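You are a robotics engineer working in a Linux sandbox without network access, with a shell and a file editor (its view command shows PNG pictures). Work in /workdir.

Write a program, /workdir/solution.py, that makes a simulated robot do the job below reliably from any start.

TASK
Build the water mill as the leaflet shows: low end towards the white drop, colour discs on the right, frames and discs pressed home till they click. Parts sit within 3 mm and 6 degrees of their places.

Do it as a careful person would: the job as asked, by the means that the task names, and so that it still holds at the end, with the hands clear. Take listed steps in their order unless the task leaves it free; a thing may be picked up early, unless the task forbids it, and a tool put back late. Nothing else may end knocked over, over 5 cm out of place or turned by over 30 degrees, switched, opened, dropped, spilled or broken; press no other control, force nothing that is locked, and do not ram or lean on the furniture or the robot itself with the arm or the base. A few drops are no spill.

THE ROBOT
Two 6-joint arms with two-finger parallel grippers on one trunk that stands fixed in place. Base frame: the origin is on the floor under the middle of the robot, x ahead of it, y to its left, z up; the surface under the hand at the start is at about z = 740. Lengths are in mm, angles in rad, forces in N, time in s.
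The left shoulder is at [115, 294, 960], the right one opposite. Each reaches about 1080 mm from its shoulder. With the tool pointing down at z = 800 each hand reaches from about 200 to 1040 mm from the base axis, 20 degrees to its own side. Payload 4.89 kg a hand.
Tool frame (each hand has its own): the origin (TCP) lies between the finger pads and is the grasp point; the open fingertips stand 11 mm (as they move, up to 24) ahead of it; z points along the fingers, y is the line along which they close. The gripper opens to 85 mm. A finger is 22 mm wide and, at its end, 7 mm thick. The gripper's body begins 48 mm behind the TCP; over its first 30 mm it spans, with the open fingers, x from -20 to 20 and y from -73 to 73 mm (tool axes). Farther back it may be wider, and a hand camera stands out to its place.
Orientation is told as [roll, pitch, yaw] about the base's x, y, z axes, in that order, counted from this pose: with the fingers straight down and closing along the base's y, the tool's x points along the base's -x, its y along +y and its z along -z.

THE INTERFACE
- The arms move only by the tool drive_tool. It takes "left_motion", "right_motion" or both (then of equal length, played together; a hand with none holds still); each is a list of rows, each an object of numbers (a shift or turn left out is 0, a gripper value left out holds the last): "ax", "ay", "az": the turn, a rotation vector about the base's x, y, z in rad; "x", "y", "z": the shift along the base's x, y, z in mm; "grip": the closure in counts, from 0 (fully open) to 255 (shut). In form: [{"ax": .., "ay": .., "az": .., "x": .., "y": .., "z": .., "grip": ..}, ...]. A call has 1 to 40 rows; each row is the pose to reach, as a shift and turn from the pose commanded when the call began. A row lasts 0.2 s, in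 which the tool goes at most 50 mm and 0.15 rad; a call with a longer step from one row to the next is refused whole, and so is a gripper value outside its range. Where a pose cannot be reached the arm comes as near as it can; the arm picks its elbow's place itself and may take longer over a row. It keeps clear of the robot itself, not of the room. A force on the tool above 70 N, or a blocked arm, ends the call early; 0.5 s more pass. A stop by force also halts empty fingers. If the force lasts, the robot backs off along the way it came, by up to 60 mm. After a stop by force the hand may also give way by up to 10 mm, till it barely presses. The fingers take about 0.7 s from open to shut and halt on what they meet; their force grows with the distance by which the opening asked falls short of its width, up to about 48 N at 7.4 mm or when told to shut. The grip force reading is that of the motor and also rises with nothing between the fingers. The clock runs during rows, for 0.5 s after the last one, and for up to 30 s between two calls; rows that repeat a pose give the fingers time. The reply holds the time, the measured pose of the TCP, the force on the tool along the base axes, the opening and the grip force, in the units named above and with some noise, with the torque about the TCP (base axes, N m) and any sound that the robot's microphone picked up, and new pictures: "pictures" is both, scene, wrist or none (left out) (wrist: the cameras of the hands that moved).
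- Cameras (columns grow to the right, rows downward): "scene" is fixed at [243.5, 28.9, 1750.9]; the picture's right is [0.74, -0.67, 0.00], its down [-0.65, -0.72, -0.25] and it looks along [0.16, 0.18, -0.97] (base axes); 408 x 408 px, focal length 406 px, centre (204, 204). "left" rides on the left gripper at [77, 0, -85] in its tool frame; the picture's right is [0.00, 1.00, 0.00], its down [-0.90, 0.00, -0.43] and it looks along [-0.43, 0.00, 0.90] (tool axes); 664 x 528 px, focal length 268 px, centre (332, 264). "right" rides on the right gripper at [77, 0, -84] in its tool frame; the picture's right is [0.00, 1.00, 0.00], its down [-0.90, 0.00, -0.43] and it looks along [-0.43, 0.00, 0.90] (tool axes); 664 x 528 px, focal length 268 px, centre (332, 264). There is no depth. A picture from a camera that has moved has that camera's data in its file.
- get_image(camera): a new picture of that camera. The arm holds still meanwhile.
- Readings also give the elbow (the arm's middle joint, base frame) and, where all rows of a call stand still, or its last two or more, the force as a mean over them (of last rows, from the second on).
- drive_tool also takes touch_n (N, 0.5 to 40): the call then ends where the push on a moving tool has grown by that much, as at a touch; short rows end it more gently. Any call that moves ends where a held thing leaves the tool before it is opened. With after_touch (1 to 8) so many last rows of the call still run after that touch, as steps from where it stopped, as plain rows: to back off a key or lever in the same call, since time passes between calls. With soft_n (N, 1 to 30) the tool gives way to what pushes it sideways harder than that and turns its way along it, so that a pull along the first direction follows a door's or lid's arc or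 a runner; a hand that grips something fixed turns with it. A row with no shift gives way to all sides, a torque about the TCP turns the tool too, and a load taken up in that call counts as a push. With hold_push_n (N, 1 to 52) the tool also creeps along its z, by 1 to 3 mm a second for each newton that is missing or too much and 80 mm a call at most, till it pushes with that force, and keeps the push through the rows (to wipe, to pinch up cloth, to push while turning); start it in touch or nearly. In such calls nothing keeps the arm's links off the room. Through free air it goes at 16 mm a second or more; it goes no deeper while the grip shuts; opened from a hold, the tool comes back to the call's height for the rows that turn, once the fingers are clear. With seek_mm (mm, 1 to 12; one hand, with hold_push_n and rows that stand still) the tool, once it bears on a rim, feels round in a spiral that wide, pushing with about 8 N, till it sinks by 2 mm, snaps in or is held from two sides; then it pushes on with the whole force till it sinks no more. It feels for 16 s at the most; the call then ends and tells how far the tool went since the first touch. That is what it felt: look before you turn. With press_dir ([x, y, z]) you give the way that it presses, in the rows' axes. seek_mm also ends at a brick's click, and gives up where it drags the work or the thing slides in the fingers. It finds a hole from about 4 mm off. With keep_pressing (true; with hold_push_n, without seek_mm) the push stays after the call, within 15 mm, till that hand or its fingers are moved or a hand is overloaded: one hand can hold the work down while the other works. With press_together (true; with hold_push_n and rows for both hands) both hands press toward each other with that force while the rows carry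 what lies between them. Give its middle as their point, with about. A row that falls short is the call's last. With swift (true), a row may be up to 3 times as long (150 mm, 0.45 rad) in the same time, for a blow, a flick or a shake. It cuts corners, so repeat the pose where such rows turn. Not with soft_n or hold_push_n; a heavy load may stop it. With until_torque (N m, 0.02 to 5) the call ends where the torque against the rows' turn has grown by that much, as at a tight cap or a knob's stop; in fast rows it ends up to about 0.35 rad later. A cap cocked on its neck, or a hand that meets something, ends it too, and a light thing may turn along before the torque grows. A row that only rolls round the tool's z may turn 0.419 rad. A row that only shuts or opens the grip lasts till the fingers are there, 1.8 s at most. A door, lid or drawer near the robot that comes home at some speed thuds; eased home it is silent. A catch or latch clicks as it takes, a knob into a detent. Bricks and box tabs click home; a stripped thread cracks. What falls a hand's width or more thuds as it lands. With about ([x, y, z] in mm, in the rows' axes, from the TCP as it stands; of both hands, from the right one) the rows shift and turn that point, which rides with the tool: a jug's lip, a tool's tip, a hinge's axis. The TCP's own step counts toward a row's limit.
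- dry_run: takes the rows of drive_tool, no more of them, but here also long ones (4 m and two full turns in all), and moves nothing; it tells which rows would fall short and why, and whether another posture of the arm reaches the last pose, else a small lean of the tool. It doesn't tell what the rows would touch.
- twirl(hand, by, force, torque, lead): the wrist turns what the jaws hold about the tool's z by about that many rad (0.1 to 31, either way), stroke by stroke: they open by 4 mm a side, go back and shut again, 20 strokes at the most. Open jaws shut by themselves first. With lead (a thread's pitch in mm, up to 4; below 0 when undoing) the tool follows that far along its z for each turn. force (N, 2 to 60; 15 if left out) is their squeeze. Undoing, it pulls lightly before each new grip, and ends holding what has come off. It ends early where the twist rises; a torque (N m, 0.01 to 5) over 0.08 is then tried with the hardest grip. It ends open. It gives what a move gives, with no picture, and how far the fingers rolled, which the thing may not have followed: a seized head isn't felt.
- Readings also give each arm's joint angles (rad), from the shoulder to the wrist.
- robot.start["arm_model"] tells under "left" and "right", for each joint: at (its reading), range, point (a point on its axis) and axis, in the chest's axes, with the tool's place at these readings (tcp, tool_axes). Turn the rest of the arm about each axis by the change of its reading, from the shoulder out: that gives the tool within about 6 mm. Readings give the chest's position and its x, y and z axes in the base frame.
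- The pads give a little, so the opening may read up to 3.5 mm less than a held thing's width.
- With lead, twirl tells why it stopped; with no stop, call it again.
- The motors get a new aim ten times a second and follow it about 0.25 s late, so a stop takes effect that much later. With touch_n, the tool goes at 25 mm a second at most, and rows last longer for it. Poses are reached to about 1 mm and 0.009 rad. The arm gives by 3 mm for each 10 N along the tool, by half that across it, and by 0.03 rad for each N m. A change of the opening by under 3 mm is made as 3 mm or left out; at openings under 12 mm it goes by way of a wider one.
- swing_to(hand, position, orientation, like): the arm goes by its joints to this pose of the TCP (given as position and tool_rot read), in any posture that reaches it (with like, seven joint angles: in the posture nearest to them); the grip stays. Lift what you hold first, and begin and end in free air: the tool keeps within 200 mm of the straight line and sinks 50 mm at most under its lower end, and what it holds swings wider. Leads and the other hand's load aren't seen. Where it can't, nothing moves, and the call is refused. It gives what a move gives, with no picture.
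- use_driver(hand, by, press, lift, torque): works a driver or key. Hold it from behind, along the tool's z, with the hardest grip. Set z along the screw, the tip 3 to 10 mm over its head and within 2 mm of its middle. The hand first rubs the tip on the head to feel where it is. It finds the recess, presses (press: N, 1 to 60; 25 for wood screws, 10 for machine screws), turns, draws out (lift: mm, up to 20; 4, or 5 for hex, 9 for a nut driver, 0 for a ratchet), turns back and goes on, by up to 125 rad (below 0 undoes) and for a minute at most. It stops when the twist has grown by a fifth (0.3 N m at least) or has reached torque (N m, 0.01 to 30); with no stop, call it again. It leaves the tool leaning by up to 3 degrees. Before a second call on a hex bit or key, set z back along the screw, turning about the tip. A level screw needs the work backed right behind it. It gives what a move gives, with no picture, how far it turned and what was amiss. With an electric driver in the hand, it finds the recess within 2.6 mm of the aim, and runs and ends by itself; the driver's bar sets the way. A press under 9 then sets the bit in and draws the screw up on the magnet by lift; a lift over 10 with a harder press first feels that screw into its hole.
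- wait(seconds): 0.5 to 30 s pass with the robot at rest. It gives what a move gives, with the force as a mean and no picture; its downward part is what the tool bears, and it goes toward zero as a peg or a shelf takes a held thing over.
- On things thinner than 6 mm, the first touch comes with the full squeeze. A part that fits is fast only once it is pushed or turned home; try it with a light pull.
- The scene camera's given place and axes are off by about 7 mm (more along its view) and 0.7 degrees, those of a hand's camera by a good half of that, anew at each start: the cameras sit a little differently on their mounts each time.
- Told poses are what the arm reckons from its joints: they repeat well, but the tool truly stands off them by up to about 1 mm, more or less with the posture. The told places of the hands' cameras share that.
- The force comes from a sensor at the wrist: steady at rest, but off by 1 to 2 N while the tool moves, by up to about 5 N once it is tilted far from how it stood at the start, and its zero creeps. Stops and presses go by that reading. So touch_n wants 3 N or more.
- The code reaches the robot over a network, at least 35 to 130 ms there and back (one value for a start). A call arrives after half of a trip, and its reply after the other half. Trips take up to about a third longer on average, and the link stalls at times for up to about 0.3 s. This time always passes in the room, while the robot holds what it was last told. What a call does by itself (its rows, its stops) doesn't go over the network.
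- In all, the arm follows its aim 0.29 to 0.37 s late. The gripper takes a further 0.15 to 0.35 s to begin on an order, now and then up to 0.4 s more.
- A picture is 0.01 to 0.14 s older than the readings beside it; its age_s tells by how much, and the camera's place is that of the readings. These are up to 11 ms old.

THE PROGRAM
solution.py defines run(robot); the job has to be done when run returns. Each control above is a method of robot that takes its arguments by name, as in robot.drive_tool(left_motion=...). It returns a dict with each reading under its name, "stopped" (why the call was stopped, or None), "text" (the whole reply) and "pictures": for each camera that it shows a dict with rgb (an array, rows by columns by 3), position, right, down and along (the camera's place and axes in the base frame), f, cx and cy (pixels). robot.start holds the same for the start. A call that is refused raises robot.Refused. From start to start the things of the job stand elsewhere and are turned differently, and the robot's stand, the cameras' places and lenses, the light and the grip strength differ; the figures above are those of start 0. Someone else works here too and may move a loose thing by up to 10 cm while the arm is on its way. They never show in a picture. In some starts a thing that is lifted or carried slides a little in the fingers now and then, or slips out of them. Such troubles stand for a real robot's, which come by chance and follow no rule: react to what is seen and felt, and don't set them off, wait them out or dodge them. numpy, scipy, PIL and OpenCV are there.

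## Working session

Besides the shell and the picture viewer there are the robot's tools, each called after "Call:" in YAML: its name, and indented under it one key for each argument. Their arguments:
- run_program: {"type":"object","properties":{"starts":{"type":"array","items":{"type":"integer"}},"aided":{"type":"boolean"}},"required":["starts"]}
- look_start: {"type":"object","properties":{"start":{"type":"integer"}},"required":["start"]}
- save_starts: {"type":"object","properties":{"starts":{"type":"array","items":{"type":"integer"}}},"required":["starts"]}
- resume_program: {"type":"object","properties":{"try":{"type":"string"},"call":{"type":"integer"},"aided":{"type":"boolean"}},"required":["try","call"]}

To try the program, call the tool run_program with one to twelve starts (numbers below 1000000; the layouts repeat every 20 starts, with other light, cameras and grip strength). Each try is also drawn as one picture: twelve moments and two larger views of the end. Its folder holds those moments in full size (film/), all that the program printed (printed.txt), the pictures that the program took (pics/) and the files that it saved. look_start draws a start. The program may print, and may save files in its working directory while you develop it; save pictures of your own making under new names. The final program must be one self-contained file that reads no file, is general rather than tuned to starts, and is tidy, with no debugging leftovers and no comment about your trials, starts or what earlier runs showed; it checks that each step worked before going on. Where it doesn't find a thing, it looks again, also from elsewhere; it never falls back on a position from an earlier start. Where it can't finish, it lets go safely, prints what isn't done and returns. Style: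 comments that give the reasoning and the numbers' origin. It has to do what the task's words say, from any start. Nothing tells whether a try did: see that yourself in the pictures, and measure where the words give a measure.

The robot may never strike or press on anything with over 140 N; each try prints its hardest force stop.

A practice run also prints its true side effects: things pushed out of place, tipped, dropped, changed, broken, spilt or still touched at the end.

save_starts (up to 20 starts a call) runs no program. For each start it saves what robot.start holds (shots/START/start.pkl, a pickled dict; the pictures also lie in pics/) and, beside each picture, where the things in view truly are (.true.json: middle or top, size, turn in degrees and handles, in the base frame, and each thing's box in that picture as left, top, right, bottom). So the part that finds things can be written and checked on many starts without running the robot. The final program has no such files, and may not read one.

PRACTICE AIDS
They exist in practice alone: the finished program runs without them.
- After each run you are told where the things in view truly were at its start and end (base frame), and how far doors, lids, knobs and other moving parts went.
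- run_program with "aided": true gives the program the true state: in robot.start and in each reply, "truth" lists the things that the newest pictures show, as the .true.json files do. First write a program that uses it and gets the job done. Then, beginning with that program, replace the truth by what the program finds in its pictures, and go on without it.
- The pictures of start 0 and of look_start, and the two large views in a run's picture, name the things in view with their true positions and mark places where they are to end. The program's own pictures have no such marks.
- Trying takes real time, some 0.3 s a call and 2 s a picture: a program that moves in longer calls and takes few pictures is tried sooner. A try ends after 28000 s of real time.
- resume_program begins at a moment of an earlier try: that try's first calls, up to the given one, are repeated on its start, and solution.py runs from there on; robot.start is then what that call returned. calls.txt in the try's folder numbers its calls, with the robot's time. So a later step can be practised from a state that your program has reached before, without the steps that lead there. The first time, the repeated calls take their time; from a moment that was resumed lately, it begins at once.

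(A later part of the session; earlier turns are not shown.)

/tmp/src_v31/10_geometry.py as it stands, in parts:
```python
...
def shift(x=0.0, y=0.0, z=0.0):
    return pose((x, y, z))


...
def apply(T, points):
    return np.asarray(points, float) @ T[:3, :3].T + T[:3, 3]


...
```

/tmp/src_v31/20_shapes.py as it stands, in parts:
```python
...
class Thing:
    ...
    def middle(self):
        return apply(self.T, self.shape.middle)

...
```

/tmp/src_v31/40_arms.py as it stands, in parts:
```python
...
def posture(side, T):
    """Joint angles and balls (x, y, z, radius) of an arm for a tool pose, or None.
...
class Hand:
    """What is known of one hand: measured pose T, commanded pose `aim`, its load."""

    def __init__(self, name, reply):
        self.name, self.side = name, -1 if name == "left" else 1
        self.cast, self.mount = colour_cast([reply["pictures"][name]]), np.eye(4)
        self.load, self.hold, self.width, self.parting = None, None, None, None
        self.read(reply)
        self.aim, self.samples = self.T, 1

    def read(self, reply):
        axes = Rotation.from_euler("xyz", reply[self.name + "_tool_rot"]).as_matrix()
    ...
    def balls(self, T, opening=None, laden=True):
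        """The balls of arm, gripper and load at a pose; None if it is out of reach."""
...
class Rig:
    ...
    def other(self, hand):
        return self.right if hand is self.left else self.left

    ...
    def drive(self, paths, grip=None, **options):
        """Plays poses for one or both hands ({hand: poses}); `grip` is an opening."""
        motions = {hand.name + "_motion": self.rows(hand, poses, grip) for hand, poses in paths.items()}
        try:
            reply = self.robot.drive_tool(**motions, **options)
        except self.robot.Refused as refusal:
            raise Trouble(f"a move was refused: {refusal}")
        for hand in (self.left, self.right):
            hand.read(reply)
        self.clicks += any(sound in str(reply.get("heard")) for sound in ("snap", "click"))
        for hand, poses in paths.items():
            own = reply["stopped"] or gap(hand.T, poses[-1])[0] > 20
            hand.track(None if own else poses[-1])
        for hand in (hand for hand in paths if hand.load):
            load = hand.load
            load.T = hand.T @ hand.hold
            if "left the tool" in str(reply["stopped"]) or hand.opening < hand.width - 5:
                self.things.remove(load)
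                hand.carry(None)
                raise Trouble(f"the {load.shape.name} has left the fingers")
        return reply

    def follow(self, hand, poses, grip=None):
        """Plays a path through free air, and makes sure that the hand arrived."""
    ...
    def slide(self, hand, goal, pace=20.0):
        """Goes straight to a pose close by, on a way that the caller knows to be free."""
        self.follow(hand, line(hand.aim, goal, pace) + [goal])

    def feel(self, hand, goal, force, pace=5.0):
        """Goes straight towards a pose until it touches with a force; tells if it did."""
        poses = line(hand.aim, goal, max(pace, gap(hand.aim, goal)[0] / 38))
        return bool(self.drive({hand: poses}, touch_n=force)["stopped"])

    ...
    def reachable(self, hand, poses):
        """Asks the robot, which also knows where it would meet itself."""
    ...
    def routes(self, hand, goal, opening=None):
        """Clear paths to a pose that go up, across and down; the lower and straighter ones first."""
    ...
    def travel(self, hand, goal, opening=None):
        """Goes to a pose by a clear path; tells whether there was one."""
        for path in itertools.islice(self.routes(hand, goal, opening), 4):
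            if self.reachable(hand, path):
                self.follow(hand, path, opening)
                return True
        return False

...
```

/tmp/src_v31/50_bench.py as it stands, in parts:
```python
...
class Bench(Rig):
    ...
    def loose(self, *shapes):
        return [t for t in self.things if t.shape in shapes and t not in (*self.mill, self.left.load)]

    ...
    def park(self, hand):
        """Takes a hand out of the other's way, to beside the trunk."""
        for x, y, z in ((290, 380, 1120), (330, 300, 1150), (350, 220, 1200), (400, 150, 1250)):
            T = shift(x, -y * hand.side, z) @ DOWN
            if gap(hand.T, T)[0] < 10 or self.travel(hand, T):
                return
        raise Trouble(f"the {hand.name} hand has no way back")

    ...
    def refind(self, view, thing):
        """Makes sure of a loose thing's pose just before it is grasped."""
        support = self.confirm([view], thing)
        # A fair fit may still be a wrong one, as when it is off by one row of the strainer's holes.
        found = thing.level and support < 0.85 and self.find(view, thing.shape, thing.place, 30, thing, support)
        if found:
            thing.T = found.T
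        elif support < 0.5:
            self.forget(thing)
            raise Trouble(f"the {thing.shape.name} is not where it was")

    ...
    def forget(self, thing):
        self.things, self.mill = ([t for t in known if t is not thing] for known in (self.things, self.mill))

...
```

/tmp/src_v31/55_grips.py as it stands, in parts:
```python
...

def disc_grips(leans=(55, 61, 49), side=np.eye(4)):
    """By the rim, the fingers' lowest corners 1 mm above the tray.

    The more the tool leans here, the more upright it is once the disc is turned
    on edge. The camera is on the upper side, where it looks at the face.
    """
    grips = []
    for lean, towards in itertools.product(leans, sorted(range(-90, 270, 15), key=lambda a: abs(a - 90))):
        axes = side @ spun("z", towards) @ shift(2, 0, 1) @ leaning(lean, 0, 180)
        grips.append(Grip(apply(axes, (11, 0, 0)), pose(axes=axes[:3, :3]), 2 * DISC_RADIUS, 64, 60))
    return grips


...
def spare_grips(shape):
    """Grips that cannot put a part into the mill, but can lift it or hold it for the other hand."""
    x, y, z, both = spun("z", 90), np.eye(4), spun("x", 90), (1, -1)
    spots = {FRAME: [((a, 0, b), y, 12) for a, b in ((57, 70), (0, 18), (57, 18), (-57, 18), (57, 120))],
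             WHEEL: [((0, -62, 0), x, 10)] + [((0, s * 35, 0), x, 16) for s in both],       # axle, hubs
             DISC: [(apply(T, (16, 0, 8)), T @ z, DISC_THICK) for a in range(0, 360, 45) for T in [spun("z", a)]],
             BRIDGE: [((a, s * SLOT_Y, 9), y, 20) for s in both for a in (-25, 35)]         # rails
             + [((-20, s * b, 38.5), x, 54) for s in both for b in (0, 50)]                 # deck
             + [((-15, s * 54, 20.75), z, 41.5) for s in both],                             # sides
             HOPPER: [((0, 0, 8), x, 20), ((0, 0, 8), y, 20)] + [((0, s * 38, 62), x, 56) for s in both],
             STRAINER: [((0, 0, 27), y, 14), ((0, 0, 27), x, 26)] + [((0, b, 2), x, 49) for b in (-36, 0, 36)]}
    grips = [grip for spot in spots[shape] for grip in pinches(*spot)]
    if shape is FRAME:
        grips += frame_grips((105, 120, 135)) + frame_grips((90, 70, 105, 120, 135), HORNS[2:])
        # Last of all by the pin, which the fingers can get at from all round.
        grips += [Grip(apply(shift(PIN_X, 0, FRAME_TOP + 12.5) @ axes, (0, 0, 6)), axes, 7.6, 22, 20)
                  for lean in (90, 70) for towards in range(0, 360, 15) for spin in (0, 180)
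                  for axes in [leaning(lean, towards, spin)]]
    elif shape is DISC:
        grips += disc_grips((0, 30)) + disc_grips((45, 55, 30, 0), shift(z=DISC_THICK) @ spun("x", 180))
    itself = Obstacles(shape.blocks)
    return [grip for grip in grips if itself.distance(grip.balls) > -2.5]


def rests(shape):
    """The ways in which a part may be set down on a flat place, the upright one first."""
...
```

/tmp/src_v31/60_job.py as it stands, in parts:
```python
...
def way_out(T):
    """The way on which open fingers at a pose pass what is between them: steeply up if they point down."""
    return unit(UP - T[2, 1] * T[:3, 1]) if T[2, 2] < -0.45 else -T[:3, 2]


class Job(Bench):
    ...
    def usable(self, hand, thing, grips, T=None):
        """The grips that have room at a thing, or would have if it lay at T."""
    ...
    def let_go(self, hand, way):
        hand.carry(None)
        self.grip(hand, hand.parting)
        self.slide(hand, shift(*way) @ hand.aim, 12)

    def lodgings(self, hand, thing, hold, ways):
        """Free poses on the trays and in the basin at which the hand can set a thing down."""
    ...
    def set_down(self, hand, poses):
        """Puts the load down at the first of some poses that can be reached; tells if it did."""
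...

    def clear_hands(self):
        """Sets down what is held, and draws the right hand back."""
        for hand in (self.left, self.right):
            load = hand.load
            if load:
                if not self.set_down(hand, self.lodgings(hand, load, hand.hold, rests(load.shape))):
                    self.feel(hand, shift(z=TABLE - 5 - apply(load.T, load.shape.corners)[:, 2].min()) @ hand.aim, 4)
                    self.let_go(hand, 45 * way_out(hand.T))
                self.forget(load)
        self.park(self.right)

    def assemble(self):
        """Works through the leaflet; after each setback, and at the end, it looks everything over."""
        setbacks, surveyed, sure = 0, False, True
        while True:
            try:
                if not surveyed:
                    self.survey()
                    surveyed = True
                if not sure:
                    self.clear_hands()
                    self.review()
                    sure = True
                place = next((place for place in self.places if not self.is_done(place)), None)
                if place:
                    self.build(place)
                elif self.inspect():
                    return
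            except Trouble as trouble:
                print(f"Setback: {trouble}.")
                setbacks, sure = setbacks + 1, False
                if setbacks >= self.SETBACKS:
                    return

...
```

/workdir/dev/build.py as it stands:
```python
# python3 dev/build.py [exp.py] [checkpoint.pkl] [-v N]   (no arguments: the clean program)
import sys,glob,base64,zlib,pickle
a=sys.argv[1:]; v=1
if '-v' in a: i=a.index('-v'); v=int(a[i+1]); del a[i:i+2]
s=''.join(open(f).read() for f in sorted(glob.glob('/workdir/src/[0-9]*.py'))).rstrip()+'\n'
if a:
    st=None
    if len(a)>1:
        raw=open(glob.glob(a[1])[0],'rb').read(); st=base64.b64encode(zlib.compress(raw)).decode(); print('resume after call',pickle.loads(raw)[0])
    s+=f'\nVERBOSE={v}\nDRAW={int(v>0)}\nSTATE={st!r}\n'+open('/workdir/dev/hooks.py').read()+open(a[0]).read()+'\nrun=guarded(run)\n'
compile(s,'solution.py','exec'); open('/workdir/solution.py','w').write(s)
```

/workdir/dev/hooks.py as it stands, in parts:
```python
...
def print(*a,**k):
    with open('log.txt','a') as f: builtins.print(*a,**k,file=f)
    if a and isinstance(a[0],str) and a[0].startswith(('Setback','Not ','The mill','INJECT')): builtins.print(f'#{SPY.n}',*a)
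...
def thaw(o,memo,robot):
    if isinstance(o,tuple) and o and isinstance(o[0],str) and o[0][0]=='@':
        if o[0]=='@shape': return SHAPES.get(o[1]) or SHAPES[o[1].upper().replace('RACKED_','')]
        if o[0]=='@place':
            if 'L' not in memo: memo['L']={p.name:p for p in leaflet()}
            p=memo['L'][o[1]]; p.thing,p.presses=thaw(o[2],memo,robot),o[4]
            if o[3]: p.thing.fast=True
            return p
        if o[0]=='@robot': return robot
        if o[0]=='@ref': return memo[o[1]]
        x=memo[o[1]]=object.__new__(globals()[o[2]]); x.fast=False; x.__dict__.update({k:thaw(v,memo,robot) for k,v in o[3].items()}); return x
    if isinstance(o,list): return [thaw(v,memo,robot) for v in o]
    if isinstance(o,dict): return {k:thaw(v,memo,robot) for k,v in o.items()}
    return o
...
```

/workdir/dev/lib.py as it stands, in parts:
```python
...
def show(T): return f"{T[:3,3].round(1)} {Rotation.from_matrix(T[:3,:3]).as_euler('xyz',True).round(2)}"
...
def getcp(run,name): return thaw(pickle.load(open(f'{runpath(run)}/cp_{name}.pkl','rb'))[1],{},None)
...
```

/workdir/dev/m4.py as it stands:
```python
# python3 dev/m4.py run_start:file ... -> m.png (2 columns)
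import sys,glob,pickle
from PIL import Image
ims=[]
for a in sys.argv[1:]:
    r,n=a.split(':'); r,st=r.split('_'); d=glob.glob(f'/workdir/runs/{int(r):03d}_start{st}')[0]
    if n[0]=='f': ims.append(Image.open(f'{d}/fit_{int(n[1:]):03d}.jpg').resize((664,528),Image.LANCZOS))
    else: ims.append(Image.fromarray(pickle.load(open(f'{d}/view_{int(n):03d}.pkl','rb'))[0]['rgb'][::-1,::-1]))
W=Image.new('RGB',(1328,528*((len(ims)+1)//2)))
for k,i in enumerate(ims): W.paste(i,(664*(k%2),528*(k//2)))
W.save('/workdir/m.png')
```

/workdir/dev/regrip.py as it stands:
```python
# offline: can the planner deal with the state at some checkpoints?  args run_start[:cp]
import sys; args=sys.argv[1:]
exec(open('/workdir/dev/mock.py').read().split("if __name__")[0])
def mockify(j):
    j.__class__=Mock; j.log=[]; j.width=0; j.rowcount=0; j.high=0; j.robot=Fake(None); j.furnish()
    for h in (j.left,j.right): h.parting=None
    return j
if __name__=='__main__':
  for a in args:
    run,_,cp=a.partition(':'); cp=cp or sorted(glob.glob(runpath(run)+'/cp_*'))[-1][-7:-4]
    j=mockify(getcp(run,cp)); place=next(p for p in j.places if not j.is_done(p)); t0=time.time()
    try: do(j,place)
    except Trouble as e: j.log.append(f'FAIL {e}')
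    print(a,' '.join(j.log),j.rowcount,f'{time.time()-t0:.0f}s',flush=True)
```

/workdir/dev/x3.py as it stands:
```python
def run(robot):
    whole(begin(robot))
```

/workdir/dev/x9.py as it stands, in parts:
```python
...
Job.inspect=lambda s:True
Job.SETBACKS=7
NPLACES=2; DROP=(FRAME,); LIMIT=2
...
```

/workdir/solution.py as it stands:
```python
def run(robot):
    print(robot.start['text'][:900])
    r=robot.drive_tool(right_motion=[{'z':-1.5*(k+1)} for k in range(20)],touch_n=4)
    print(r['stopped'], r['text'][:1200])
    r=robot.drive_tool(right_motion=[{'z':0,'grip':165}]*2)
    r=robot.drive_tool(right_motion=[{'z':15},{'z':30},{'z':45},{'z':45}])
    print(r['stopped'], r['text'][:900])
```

View /workdir/m.png

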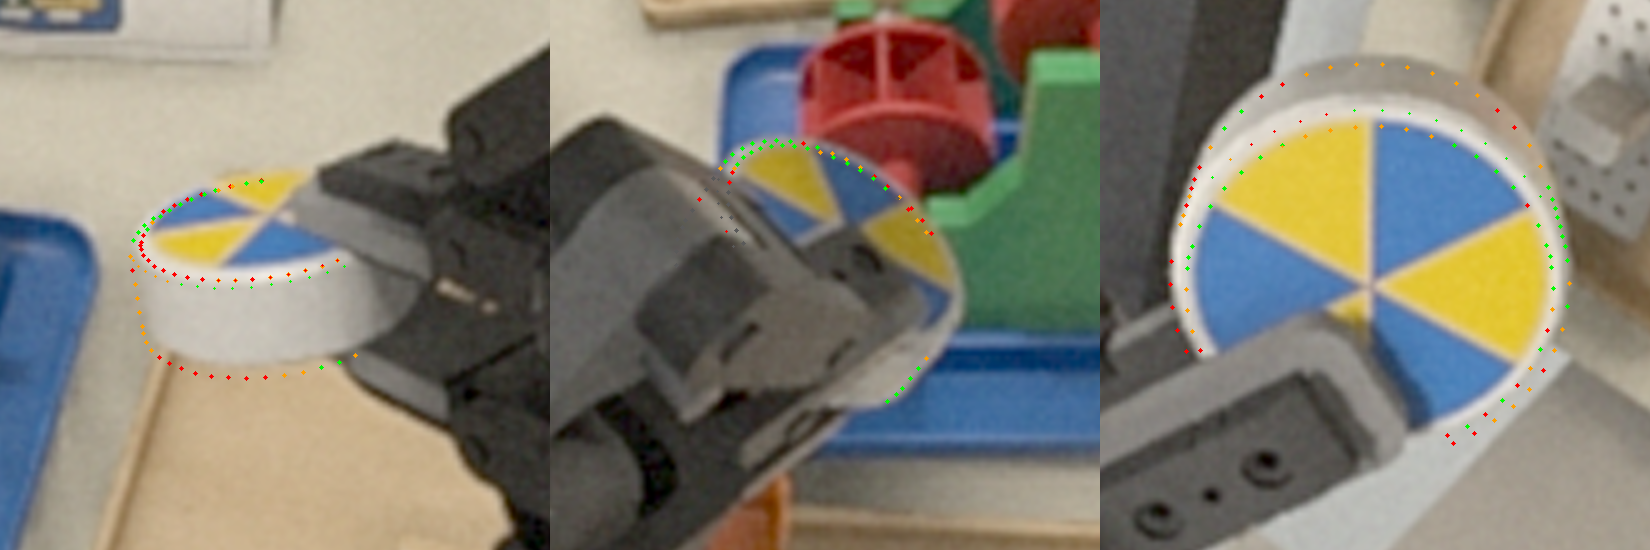

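```bash
cd /workdir && python3 - <<'E'
p='src/40_arms.py'; s=open(p).read()
s=s.replace('''            own = reply["stopped"] or gap(hand.T, poses[-1])[0] > 20
''','''            own = reply["stopped"] or "out of reach" in reply["text"] or gap(hand.T, poses[-1])[0] > 20
''')
s=s.replace('''        self.aim, self.samples = self.T, 1

    def read(''','''        self.aim, self.samples, self.station = self.T, 1, self.T

    def read(''')
s=s.replace('''    """What is known of one hand: measured pose T, commanded pose `aim`, its load."""''','''    """What is known of one hand: measured pose T, commanded pose `aim`, the end of its last path, its load."""''')
s=s.replace('''        for path in itertools.islice(self.routes(hand, goal, opening), 4):
            if self.reachable(hand, path):
                self.follow(hand, path, opening)
                return True
''','''        if hand.balls(hand.aim) is None:    # short moves have taken it to the edge of its reach
            self.slide(hand, hand.station)
        for path in itertools.islice(self.routes(hand, goal, opening), 4):
            if self.reachable(hand, path):
                self.follow(hand, path, opening)
                hand.station = goal
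                return True
''')
open(p,'w').write(s)
p='src/50_bench.py'; s=open(p).read()
s=s.replace('''        elif support < 0.5:
            self.forget(thing)''','''        elif support < 0.5 and thing is not self.right.load:
            self.forget(thing)''')
open(p,'w').write(s)
p='src/60_job.py'; s=open(p).read()
old=s[s.index("    def clear_hands(self"):s.index("    def assemble(")]
new='''    def clear_hands(self):
        """Sets down what is held, and draws the right hand back."""
        for hand in (hand for hand in (self.left, self.right) if hand.load):
            load = hand.load
            self.park(self.other(hand))
            if not self.set_down(hand, self.lodgings(hand, load, hand.hold, rests(load.shape))):
                self.feel(hand, shift(z=TABLE - 5 - apply(load.T, load.shape.corners)[:, 2].min()) @ hand.aim, 4)
                self.let_go(hand, 45 * way_out(hand.T))
            self.forget(load)
        self.park(self.right)

'''
s=s.replace(old,new)
open(p,'w').write(s)
p='src/55_grips.py'; s=open(p).read()
s=s.replace("def disc_grips(leans=(55, 61, 49), side","def disc_grips(leans=(55, 61, 49, 42, 35, 28), side")
s=s.replace("disc_grips((0, 30)) + disc","disc_grips((0, 15)) + disc")
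open(p,'w').write(s)
E
grep -n "station" dev/hooks.py; sed -i "s/x.fast=False; x.__dict__.update({k:thaw(v,memo,robot) for k,v in o\[3\].items()}); return x/x.fast=False; x.station=o[3].get('aim'); x.__dict__.update({k:thaw(v,memo,robot) for k,v in o[3].items()}); return x/" dev/hooks.py; python3 dev/mock.py 17 19 0; cat dev/mockall.sh
```

```text
17 | g0 h75 l0|g0 h75 l0|g0 h183|g0 h203|g80 h180 l40 r32|g4 h218 l40 r40|g0 h217|g0 h244|g0 h298|v3 919 11s
19 | g0 h75 l0|g0 h75 l0|g0 h183|g0 h203|g0 h163 l40 r40|g6 h218 l40 r40|g0 h217|g0 h244|g0 h298|v3 916 8s
0 | g0 h75 l0|g0 h75 l0|g0 h183|g0 h203|g0 h163 l40 r40|g0 h218 l40 r40|g0 h202|g0 h244|g0 h298|v3 888 10s
cd /workdir; (python3 dev/mock.py 0 1 2 3 4 5 6 7 8 9 > /tmp/m1.txt 2>&1 &  python3 dev/mock.py 10 11 12 13 14 15 16 17 18 19 > /tmp/m2.txt 2>&1; wait); cat /tmp/m1.txt /tmp/m2.txt
```

```bash
cd /workdir && python3 dev/build.py dev/x3.py runs/031_start17/cp_109.pkl
```

```text
resume after call 109
```

Call:
resume_program:
  try: "031_start17"
  call: 109

```text
start 17: the program ran to its end; ended at 482 s after 175 calls; force stops 0; side effects: none; picture: runs/033_start17/film.png
truly, at the start (base frame, mm): mill basin middle [418.0, 255.0, 753.0], turned -90.0 degrees; paddle wheel middle [503.0, -18.0, 787.0], turned 90.0 degrees; paddle wheel middle [404.0, -12.0, 787.0], turned 90.0 degrees; yellow bridge middle [456.0, 465.0, 773.0], turned 7.0 degrees; orange hopper middle [311.0, 66.0, 784.0], turned -93.0 degrees; hopper strainer middle [305.0, -64.0, 763.0], turned -90.0 degrees; side frame middle [440.0, 620.0, 836.0], turned -83.0 degrees; colour disc middle [303.0, 567.0, 753.0], turned -58.0 degrees; side frame middle [447.0, 564.0, 836.0], turned -83.0 degrees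; colour disc middle [315.0, 468.0, 753.0], turned -33.0 degrees; frame tray middle [404.0, 524.0, 752.0], turned -83.0 degrees; wheel tray middle [412.0, -5.0, 753.0], turned -93.0 degrees; water mill leaflet middle [724.0, 327.0, 873.0], turned -84.0 degrees
truly, at the end (base frame, mm): mill basin middle [423.0, 254.0, 753.0], turned -90.0 degrees; paddle wheel middle [452.0, 247.0, 891.0], turned 0.0 degrees; paddle wheel middle [382.0, 246.0, 816.0], turned 1.0 degrees; yellow bridge middle [455.0, 255.0, 936.0], turned -90.0 degrees; orange hopper middle [430.0, 255.0, 982.0], turned -89.0 degrees; hopper strainer middle [431.0, 255.0, 1020.0], turned -89.0 degrees; side frame middle [434.0, 306.0, 835.0], turned -90.0 degrees; colour disc middle [452.0, 183.0, 891.0], turned 0.0 degrees; side frame middle [435.0, 202.0, 835.0], turned -90.0 degrees; colour disc middle [383.0, 182.0, 816.0], turned 1.0 degrees; mini oven door middle [477.0, -461.0, 1053.0], turned to -0.0 degrees (shut 0.0, open 88.0); frame tray middle [404.0, 523.0, 752.0], turned -83.0 degrees; top drawer middle [526.0, -521.0, 787.0], slid to 0.0 (shut 0.0, open 475.0)
truly, parts that move: top drawer slides from 0 (shut) to 475 (open) mm: 0 at the start, 0 to 0 on the way, 0 at the end; mini oven door turns from 0 (shut) to 88 (open) degrees: -0 at the start, -0 to -0 on the way, -0 at the end
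#193 Setback: the bridge has left the fingers.
#284 The mill is built.
```

```bash
cd /workdir
awk '/^#18[6-9] |^#19[0-3] |RECOG|TAKE|Setback|=====/' runs/033_start17/log.txt | cut -c1-250; grep -h "fit basin" runs/031_start*/log.txt runs/033_start17/log.txt | awk '{print $4, $6}' | sort -k2 -n | head -30 | tr '\n' ';'
```

```text
===== lower disc cpu 2
   TAKE disc [314.9 467.8 745. ] [ 0.   -0.    3.53] lean in part 42 dir [-0.58  0.33 -0.74] world [-0.6   0.3  -0.74] w48.0
===== lower disc cpu 6
===== upper disc cpu 7
   TAKE disc [303.2 566.9 745. ] [-0.01 -0.02  2.01] lean in part 55 dir [-0.58  0.58 -0.57] world [-0.6   0.56 -0.57] w48.0
===== upper disc cpu 12
===== bridge cpu 13
#186 t322.0 l 5r g105  p[457.4, 441.1, 856.6] F[0.7, 0.2, 0.4] M[-0.01, 0.09, 0.01] o49.9  
#187 look left
#188 t323.4 l 2r  p[458.4, 440.7, 846.3] F[0.1, 0.2, 0.7] M[-0.01, 0.02, 0.01] o49.9  
#189 t325.5 l 7r {'touch_n': 8} p[458.8, 440.9, 812.0] F[0.5, 0.3, -0.1] M[-0.02, 0.07, 0.01] o49.9  
#190 t327.8 l 2r g255  p[458.8, 440.8, 812.1] F[-0.2, 0.5, 2.0] M[-0.02, -0.09, 0.03] o34.1  
   TAKE bridge [455.4 465.5 745. ] [ 0.09 -0.05 96.85] lean in part 0 dir [ 0.  0. -1.] world [-0.  0. -1.] w34
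#191 t329.5 l 5r  p[458.2, 440.7, 836.7] F[0.2, 0.2, -1.2] M[-0.02, 0.02, 0.0] o34.1  
#193 t331.5 l 20r  p[457.9, 440.3, 1017.4] F[0.1, -0.1, 0.1] M[0.05, 0.04, 0.0] o8.4 stopped in row 6 (left hand): the held thing left the tool; the commanded pose is now the measured one 
Setback: the bridge has left the fingers.
   RECOGNISED bridge 3 views near [454. 433. 781.] [466.7 445.7 744.4] [ -0.05  -0.22 100.11]
===== bridge cpu 21
   TAKE bridge [466.1 446.1 744.7] [  0.12  -0.18 100.01] lean in part 0 dir [ 0.  0. -1.] world [-0.  0. -1.] w34
===== hopper cpu 24
   TAKE hopper [310.5  66.2 748.5] [ 0.03 -0.03 -3.13] lean in part 0 dir [ 0.  0. -1.] world [ 0.  0. -1.] w56
===== strainer cpu 28
   TAKE strainer [305.2 -64.1 745. ] [ 0.   -0.02 -0.06] lean in part 0 dir [ 0.  0. -1.] world [ 0.  0. -1.] w14
0.70 40;0.85 40;0.78 63;0.80 66;0.74 72;0.40 73;0.51 76;0.53 80;0.70 80;0.84 88;0.63 91;0.58 97;1.00 178;1.00 185;0.99 189;1.00 193;0.97 202;0.93 204;1.00 218;0.98 234;0.87 238;0.92 239;0.93 240;0.70 305;0.97 314;0.84 324;0.71 328;0.92 344;0.95 345;0.88 346;
```

```bash
cd /workdir && sed -e 's/^NPLACES=.*/NPLACES=9; DROP=(WHEEL,DISC,BRIDGE,HOPPER,STRAINER); LIMIT=7/' -e 's/Job.SETBACKS=7/Job.SETBACKS=14/' -e '/^Job.inspect/d' dev/x9.py > dev/x10.py && python3 dev/build.py dev/x10.py
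```

```text
(no output)
```

Call:
run_program:
  starts: [40,42,46,47]

```text
start 40: the program ran to its end; ended at 971 s after 688 calls; force stops 0; side effects: none; picture: runs/034_start40/film.png
truly, at the start (base frame, mm): mill basin middle [511.0, 165.0, 753.0], turned -91.0 degrees; paddle wheel middle [604.0, -105.0, 787.0], turned 93.0 degrees; paddle wheel middle [504.0, -104.0, 787.0], turned 93.0 degrees; yellow bridge middle [536.0, 365.0, 773.0], turned 4.0 degrees; orange hopper middle [408.0, -29.0, 784.0], turned -91.0 degrees; hopper strainer middle [408.0, -159.0, 763.0], turned -88.0 degrees; side frame middle [529.0, 521.0, 836.0], turned -86.0 degrees; colour disc middle [389.0, 476.0, 753.0], turned -61.0 degrees; side frame middle [532.0, 464.0, 836.0], turned -86.0 degrees; colour disc middle [395.0, 376.0, 753.0], turned -36.0 degrees; wheel tray middle [512.0, -96.0, 753.0], turned -91.0 degrees; frame tray middle [488.0, 427.0, 752.0], turned -86.0 degrees; water mill leaflet middle [824.0, 190.0, 873.0], turned -92.0 degrees
truly, at the end (base frame, mm): mill basin middle [514.0, 165.0, 753.0], turned -91.0 degrees; paddle wheel middle [544.0, 157.0, 891.0], turned 179.0 degrees; paddle wheel middle [475.0, 158.0, 816.0], turned 0.0 degrees; yellow bridge middle [574.0, 390.0, 773.0], turned 8.0 degrees; orange hopper middle [408.0, -29.0, 784.0], turned -91.0 degrees; hopper strainer middle [408.0, -159.0, 763.0], turned -88.0 degrees; side frame middle [527.0, 217.0, 835.0], turned -91.0 degrees; colour disc middle [474.0, 93.0, 816.0], turned 180.0 degrees; side frame middle [526.0, 113.0, 835.0], turned -91.0 degrees; colour disc middle [416.0, 335.0, 753.0], turned -30.0 degrees; mini oven door middle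 [527.0, -561.0, 1053.0], turned to -0.0 degrees (shut 0.0, open 88.0)
truly, parts that move: mini oven door turns from 0 (shut) to 88 (open) degrees: -0 at the start, -0 to -0 on the way, -0 at the end
#80 INJECT drop of wheel at [505. -96. 840.]
#82 Setback: injected.
#130 INJECT drop of wheel at [590. -32. 981.]
#132 Setback: injected.
#179 INJECT drop of disc at [412. 332. 898.]
#181 Setback: injected.
#248 Setback: the disc had to be pushed out of its corner.
#317 Setback: the disc could not be grasped.
#358 Setback: the disc could not be grasped.
#399 Setback: the disc could not be grasped.
#440 Setback: the disc could not be grasped.
#481 Setback: the disc could not be grasped.
#522 Setback: the disc could not be grasped.
#563 Setback: the disc could not be grasped.
#604 Setback: the disc could not be grasped.
#645 Setback: the disc could not be grasped.
#686 Setback: the disc could not be grasped.
#688 Not done: the upper disc is not in its place; the bridge is not in its place; the hopper is not in its place; the strainer is not in its place.

start 42: the program ran to its end; ended at 1010 s after 613 calls; force stops 0; side effects: none; picture: runs/034_start42/film.png
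truly, at the start (base frame, mm): mill basin middle [621.0, 365.0, 753.0], turned -92.0 degrees; paddle wheel middle [710.0, 70.0, 787.0], turned 94.0 degrees; paddle wheel middle [610.0, 69.0, 787.0], turned 94.0 degrees; yellow bridge middle [655.0, 560.0, 773.0], turned -3.0 degrees; orange hopper middle [512.0, 141.0, 784.0], turned -89.0 degrees; hopper strainer middle [515.0, 11.0, 763.0], turned -86.0 degrees; side frame middle [665.0, 716.0, 836.0], turned -93.0 degrees; colour disc middle [521.0, 685.0, 753.0], turned -68.0 degrees; side frame middle [662.0, 659.0, 836.0], turned -93.0 degrees; colour disc middle [516.0, 585.0, 753.0], turned -43.0 degrees; wheel tray middle [618.0, 77.0, 753.0], turned -89.0 degrees; frame tray middle [613.0, 626.0, 752.0], turned -93.0 degrees
truly, at the end (base frame, mm): mill basin middle [626.0, 363.0, 753.0], turned -91.0 degrees; paddle wheel middle [656.0, 355.0, 891.0], turned 179.0 degrees; paddle wheel middle [586.0, 356.0, 816.0], turned 179.0 degrees; yellow bridge middle [659.0, 363.0, 936.0], turned -91.0 degrees; orange hopper middle [634.0, 364.0, 982.0], turned -92.0 degrees; hopper strainer middle [515.0, 11.0, 763.0], turned -86.0 degrees; side frame middle [639.0, 415.0, 835.0], turned -91.0 degrees; colour disc middle [655.0, 291.0, 891.0], turned -1.0 degrees; side frame middle [637.0, 311.0, 835.0], turned -91.0 degrees; colour disc middle [584.0, 291.0, 816.0], turned 179.0 degrees; mini oven door middle [677.0, -361.0, 1053.0], turned to -0.0 degrees (shut 0.0, open 88.0)
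truly, parts that move: mini oven door turns from 0 (shut) to 88 (open) degrees: -0 at the start, -0 to -0 on the way, -0 at the end; top drawer slides from 0 (shut) to 475 (open) mm: 0 at the start, 0 to 0 on the way, 0 at the end
#84 INJECT drop of wheel at [611.  77. 901.]
#86 Setback: injected.
#153 INJECT drop of wheel at [711.  78. 845.]
#155 Setback: injected.
#204 INJECT drop of disc at [516. 585. 798.]
#206 Setback: injected.
#297 INJECT drop of disc at [577. 541. 962.]
#299 Setback: injected.
#342 Setback: the disc is not where it was.
#461 INJECT drop of bridge at [660. 416. 942.]
#463 Setback: injected.
#545 INJECT drop of hopper at [633. 364. 983.]
#547 Setback: injected.
#557 Setback: the hopper is not to be seen.
#566 Setback: the hopper is not to be seen.
#575 Setback: the hopper is not to be seen.
#584 Setback: the hopper is not to be seen.
#593 Setback: the hopper is not to be seen.
#602 Setback: the hopper is not to be seen.
#611 Setback: the hopper is not to be seen.
#613 Not done: the hopper is not in its place; the strainer is not in its place.

start 46: the program ran to its end; ended at 126 s after 75 calls; force stops 0; side effects: none; picture: runs/034_start46/film.png
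truly, at the start (base frame, mm): mill basin middle [750.0, 197.0, 753.0], turned -95.0 degrees; paddle wheel middle [895.0, -72.0, 787.0], turned 97.0 degrees; paddle wheel middle [795.0, -79.0, 787.0], turned 97.0 degrees; yellow bridge middle [779.0, 395.0, 773.0], turned 1.0 degrees; orange hopper middle [693.0, -12.0, 784.0], turned -86.0 degrees; hopper strainer middle [704.0, -142.0, 763.0], turned -83.0 degrees; side frame middle [778.0, 551.0, 836.0], turned -89.0 degrees; colour disc middle [637.0, 510.0, 753.0], turned -64.0 degrees; side frame middle [779.0, 494.0, 836.0], turned -89.0 degrees; colour disc middle [639.0, 411.0, 753.0], turned -39.0 degrees; frame tray middle [733.0, 458.0, 752.0], turned -89.0 degrees; wheel tray middle [803.0, -70.0, 753.0], turned -86.0 degrees
truly, at the end (base frame, mm): mill basin middle [752.0, 195.0, 753.0], turned -95.0 degrees; paddle wheel middle [895.0, -72.0, 787.0], turned 97.0 degrees; paddle wheel middle [795.0, -79.0, 787.0], turned 97.0 degrees; yellow bridge middle [779.0, 395.0, 773.0], turned 1.0 degrees; orange hopper middle [693.0, -12.0, 784.0], turned -86.0 degrees; hopper strainer middle [704.0, -142.0, 763.0], turned -83.0 degrees; side frame middle [768.0, 246.0, 835.0], turned -95.0 degrees; colour disc middle [637.0, 510.0, 753.0], turned -64.0 degrees; side frame middle [760.0, 142.0, 835.0], turned -95.0 degrees; colour disc middle [639.0, 411.0, 753.0], turned -39.0 degrees; wheel tray middle [803.0, -70.0, 753.0], turned -86.0 degrees; water mill leaflet middle [1105.0, 259.0, 873.0], turned -93.0 degrees
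#75 Setback: the left hand fell short: out of reach.
#75 Setback: the hand finds no way to look from.
#75 Setback: the hand finds no way to look from.
#75 Setback: the hand finds no way to look from.
#75 Setback: the hand finds no way to look from.
#75 Setback: the hand finds no way to look from.
#75 Setback: the hand finds no way to look from.
#75 Setback: the hand finds no way to look from.
#75 Setback: the hand finds no way to look from.
#75 Setback: the hand finds no way to look from.
#75 Setback: the hand finds no way to look from.
#75 Setback: the hand finds no way to look from.
#75 Setback: the hand finds no way to look from.
#75 Setback: the hand finds no way to look from.
#75 Not clear: the left hand has no way back.
#75 Not done: the lower wheel is not in its place; the upper wheel is not in its place; the lower disc is not in its place; the upper disc is not in its place; the bridge is not in its place; the hopper is not in its place; the strainer is not in its place.

start 47: the program ran to its end; ended at 1272 s after 792 calls; force stops 0; side effects: mill wheel1 was dropped, not set down; mill bridge was dropped, not set down; mill wheel2 was dropped, not set down; picture: runs/034_start47/film.png
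truly, at the start (base frame, mm): mill basin middle [491.0, 226.0, 753.0], turned -88.0 degrees; paddle wheel middle [538.0, -74.0, 787.0], turned 89.0 degrees; paddle wheel middle [438.0, -67.0, 787.0], turned 89.0 degrees; yellow bridge middle [528.0, 423.0, 773.0], turned -1.0 degrees; orange hopper middle [347.0, 12.0, 784.0], turned -94.0 degrees; hopper strainer middle [339.0, -118.0, 763.0], turned -91.0 degrees; side frame middle [532.0, 578.0, 836.0], turned -91.0 degrees; colour disc middle [390.0, 544.0, 753.0], turned -66.0 degrees; side frame middle [531.0, 521.0, 836.0], turned -91.0 degrees; colour disc middle [388.0, 444.0, 753.0], turned -41.0 degrees; wheel tray middle [447.0, -60.0, 753.0], turned -94.0 degrees; frame tray middle [484.0, 487.0, 752.0], turned -91.0 degrees; water mill leaflet middle [822.0, 122.0, 873.0], turned -90.0 degrees
truly, at the end (base frame, mm): mill basin middle [495.0, 227.0, 753.0], turned -87.0 degrees; paddle wheel middle [525.0, 221.0, 891.0], turned -177.0 degrees; paddle wheel middle [455.0, 218.0, 816.0], turned 3.0 degrees; yellow bridge middle [528.0, 229.0, 936.0], turned -87.0 degrees; orange hopper middle [504.0, 228.0, 982.0], turned -88.0 degrees; hopper strainer middle [504.0, 229.0, 1020.0], turned 93.0 degrees; side frame middle [504.0, 280.0, 835.0], turned -87.0 degrees; colour disc middle [528.0, 157.0, 891.0], turned 3.0 degrees; side frame middle [510.0, 176.0, 835.0], turned -87.0 degrees; colour disc middle [459.0, 154.0, 816.0], turned -177.0 degrees; mini oven door middle [527.0, -511.0, 1053.0], turned to -0.0 degrees (shut 0.0, open 88.0); frame tray middle [484.0, 488.0, 752.0], turned -91.0 degrees
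truly, parts that move: mini oven door turns from 0 (shut) to 88 (open) degrees: -0 at the start, -0 to -0 on the way, -0 at the end
#86 INJECT drop of wheel at [444.  35. 940.]
#88 Setback: injected.
#135 INJECT drop of wheel at [535.  -2. 965.]
#137 Setback: injected.
#185 INJECT drop of disc at [415. 361. 904.]
#187 Setback: injected.
#295 INJECT drop of disc at [390. 543. 957.]
#297 Setback: injected.
#380 Setback: the disc is not where it was.
#498 INJECT drop of bridge at [531. 322. 956.]
#500 Setback: injected.
#582 INJECT drop of hopper at [367.  40. 982.]
#584 Setback: injected.
#625 Setback: the hopper is not where it was.
#666 Setback: the hopper is not where it was.
#713 INJECT drop of strainer at [ 339. -116.  971.]
#715 Setback: injected.
#792 The mill is built.
```

```bash
cd /workdir
awk '/^#6[89] |^#7[0-5] |TAKE|=====/' runs/034_start46/log.txt | cut -c1-420; echo; sed -n '/^#25[0-9] /,/^#317 /p' runs/034_start40/log.txt | grep -v "fit \(wheel\|bridge\|hopper\|strainer\|basin\)" | cut -c1-200 | sed -n '16,48p'
```

```text
===== first frame cpu 12
   TAKE frame [779.  494.  748.5] [ 0.03 -0.04  1.24] lean in part 55 dir [ 0.    0.82 -0.57] world [-0.02  0.82 -0.57] w26.4
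===== first frame cpu 14
===== second frame cpu 15
   TAKE frame [777.6 550.9 748.5] [ 0.09 -0.06  1.28] lean in part 55 dir [ 0.    0.82 -0.57] world [-0.02  0.82 -0.57] w26.4
===== second frame cpu 17
#68 t113.6 l 7r  p[766.4, 246.3, 933.0] F[-8.4, 0.4, 38.9] M[-0.05, 0.33, -0.04] o0.0  
#69 t115.7 l 7r  p[765.3, 246.4, 932.3] F[-12.5, 0.4, 45.3] M[0.0, 0.35, -0.03] o0.0  {'heard': 'snap'}
#70 t117.8 l 7r  p[765.5, 246.4, 932.3] F[-13.8, -0.2, 42.9] M[0.03, 0.33, -0.03] o0.0  
#71 t119.2 l 3r  p[767.2, 246.7, 932.3] F[-4.6, -1.3, 13.3] M[-0.03, 0.02, -0.05] o0.0  
#72 t121.7 l 2r g0  p[767.2, 246.6, 931.6] F[-0.2, -0.6, 1.1] M[0.08, -0.01, -0.01] o85.3  
#73 look left
===== lower wheel cpu 17
#75 t125.9 l 14r g69  p[795.8, -70.8, 842.7] F[0.8, -0.1, 0.4] M[0.01, 0.11, 0.01] o62.3  

   RECOGNISED bridge 3 views near [559. 377. 781.] [573.9 390.6 745.7] [-0.19 -0.16 98.63]
#270 t436.2 l 15r  p[315.3, -249.7, 958.7] F[-0.5, 0.3, 0.1] M[-0.05, -0.06, 0.0] o85.2  
#271 look left
#273 t440.8 l 18r  p[323.9, -219.3, 883.7] F[-0.7, -0.1, 0.1] M[-0.04, -0.09, 0.02] o85.2  
#274 look left
#276 t444.2 l 12r  p[298.5, -248.2, 883.2] F[-0.7, -0.3, -0.8] M[-0.02, -0.13, 0.04] o85.2  
#277 look left
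   RECOGNISED disc 3 views near [ 356. -275.  753.] None
#279 t449.4 l 20r  p[416.4, 336.7, 898.2] F[0.0, 0.4, -0.5] M[-0.07, 0.0, -0.01] o85.2  
#280 t450.3 l 1r  p[416.3, 336.6, 898.2] F[-0.1, 0.4, 0.0] M[-0.07, -0.01, 0.0] o85.2  
#281 look left
#283 t453.6 l 12r  p[416.2, 303.8, 894.5] F[0.1, 1.0, -0.4] M[-0.1, 0.05, 0.02] o85.2  
#284 look left
#286 t458.6 l 20r  p[415.8, 336.3, 898.0] F[-0.4, 0.1, 0.4] M[-0.03, -0.07, 0.01] o85.2  
#287 look left
   search disc [(0.81, [418.0, 335.0, 745.0], -1), (0.78, [418.0, 335.0, 745.0], -8), (0.76, [418.0, 335.0, 745.0], -2)]
   RECOGNISED disc 3 views near [416. 337. 753.] [416.5 335.2 761.4] [-179.99   -1.74    8.88]
== checkpoint 287 after call 287
===== upper disc cpu 74
   TAKE disc [416.5 335.2 761.4] [-179.99   -1.74    8.88] None
#289 t467.8 l 10r g63  p[415.0, 329.8, 814.7] F[-0.3, 1.1, -1.3] M[0.07, 0.02, -0.01] o64.4  
#290 look left
   fit disc sup 0.98 n 48 dx [0.14 1.06 0.  ] [-0. -0.  0.] -> [416.5 334.2 761.1] [-179.99   -1.74    8.88]
#291 t469.1 l 2r  p[414.4, 328.7, 803.8] F[-0.5, 1.3, -1.3] M[0.05, -0.02, -0.03] o64.4  
#292 t471.0 l 7r {'touch_n': 8} p[415.4, 329.0, 781.8] F[-0.9, 0.3, -0.2] M[0.09, 0.02, -0.03] o64.4 stopped in row 7 (left hand): the force on the tool changed by as much as was asked; the commanded 
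#293 t472.3 l 3r  p[414.3, 328.4, 813.8] F[-0.6, 0.9, -1.2] M[0.07, -0.01, -0.04] o64.4  
#295 t473.5 l 2r g63  p[414.6, 328.4, 813.8] F[-0.9, 1.2, -1.7] M[0.1, -0.05, -0.1] o64.4  
#296 look left
   fit disc sup 0.94 n 48 dx [-0.13 -0.31  0.  ] [-0. -0.  0.] -> [416.4 334.5 761.2] [-180.     -1.74    8.88]
#297 t474.7 l 2r  p[414.4, 329.7, 804.1] F[-0.5, 0.9, -1.3] M[0.09, 0.02, -0.03] o64.4  
#298 t476.7 l 7r {'touch_n': 8} p[415.0, 328.7, 781.4] F[-0.4, 0.4, -0.5] M[0.09, 0.05, -0.01] o64.4 stopped in row 7 (left hand): the force on the tool changed by as much as was asked; the commanded 
#299 t478.0 l 3r  p[414.6, 329.3, 814.2] F[-0.8, 1.3, -1.7] M[0.09, -0.03, -0.07] o64.4  
#301 t479.2 l 2r g63  p[414.6, 329.3, 814.1] F[-0.6, 1.3, -2.0] M[0.12, -0.03, -0.05] o64.4  
```

```bash
cd /workdir && grep -n "RECOG\|Setback\|TAKE" runs/034_start40/log.txt | sed -n '8,30p' | cut -c1-170; python3 dev/m4.py 34_40:f290 34_40:281 && cp m.png m1.png; cat > dev/t1.py <<'E'
import sys; sys.argv=sys.argv[:1]
exec(open('/workdir/dev/regrip.py').read().split("if __name__=='__main__':\n  for")[0])
j=mockify(getcp('34_46','073')); h=j.left
th=sorted(j.loose(WHEEL),key=lambda t:norm(t.middle[:2]))[0]
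g=j.places[2].grips[0]
for g in j.usable(h,th,j.places[2].grips):
    T=th.T@g.T; T[:3,3]=[795.8,-70.8,842.7]; h.T=h.aim=T; h.opening=62.3
    print(show(T),why(j,h,T,62.3),[why(j,h,shift(z=z)@T,62.3) for z in (10,20,40,80,150)], posture(-1,T) and posture(-1,T)[0].round(2)); break
E
python3 dev/t1.py
```

```text
202:Setback: injected.
222:   RECOGNISED wheel 3 views near [613. -24. 775.] [606.7 -17.2 781.6] [-0.25 -0.07  0.9 ]
236:   TAKE wheel [607.2 -17.7 781.9] [-0.1  -0.07  0.93] lean in part 0 dir [ 0.  0. -1.] world [ 0. -0. -1.] w44.8
266:   TAKE disc [396.  375.6 745. ] [-0.   -0.   10.34] lean in part 49 dir [ 0.    0.75 -0.66] world [-0.14  0.74 -0.66] w48.0
271:Setback: injected.
293:   RECOGNISED disc 3 views near [ 355. -275.  753.] None
301:   RECOGNISED disc 3 views near [376. 325. 753.] [374.6 323.8 745.7] [   0.03   -4.57 -173.67]
305:   TAKE disc [374.6 323.8 745.7] [   0.03   -4.57 -173.67] None
306:   TAKE disc [374.6 323.8 745.7] [   0.03   -4.57 -173.67] None
313:   TAKE disc [389.9 476.  745. ] [-0.   -0.    7.41] lean in part 55 dir [-0.21  0.79 -0.57] world [-0.31  0.76 -0.57] w48.0
358:   TAKE disc [374.6 323.8 745.7] [   0.03   -4.57 -173.67] None
359:   TAKE disc [374.6 323.8 745.7] [   0.03   -4.57 -173.67] None
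363:Setback: the disc had to be pushed out of its corner.
385:   RECOGNISED bridge 3 views near [559. 377. 781.] [573.9 390.6 745.7] [-0.19 -0.16 98.63]
393:   RECOGNISED disc 3 views near [ 356. -275.  753.] None
402:   RECOGNISED disc 3 views near [416. 337. 753.] [416.5 335.2 761.4] [-179.99   -1.74    8.88]
406:   TAKE disc [416.5 335.2 761.4] [-179.99   -1.74    8.88] None
437:Setback: the disc could not be grasped.
456:   TAKE disc [415.5 334.5 762.2] [-179.98   -1.74    8.88] None
488:Setback: the disc could not be grasped.
507:   TAKE disc [415.5 334.6 761.9] [-179.98   -1.73    8.88] None
539:Setback: the disc could not be grasped.
558:   TAKE disc [415.5 335.  761.6] [-179.99   -1.73    8.88] None
[795.8 -70.8 842.7] [ 179.87   -0.   -175.86] 8:finger-wheel ['10:finger-wheel', '20:finger-wheel', '39:finger-wheel', '78:finger-wheel', 'IK'] [0.44 1.14 0.57 1.7  1.57 0.51]
```

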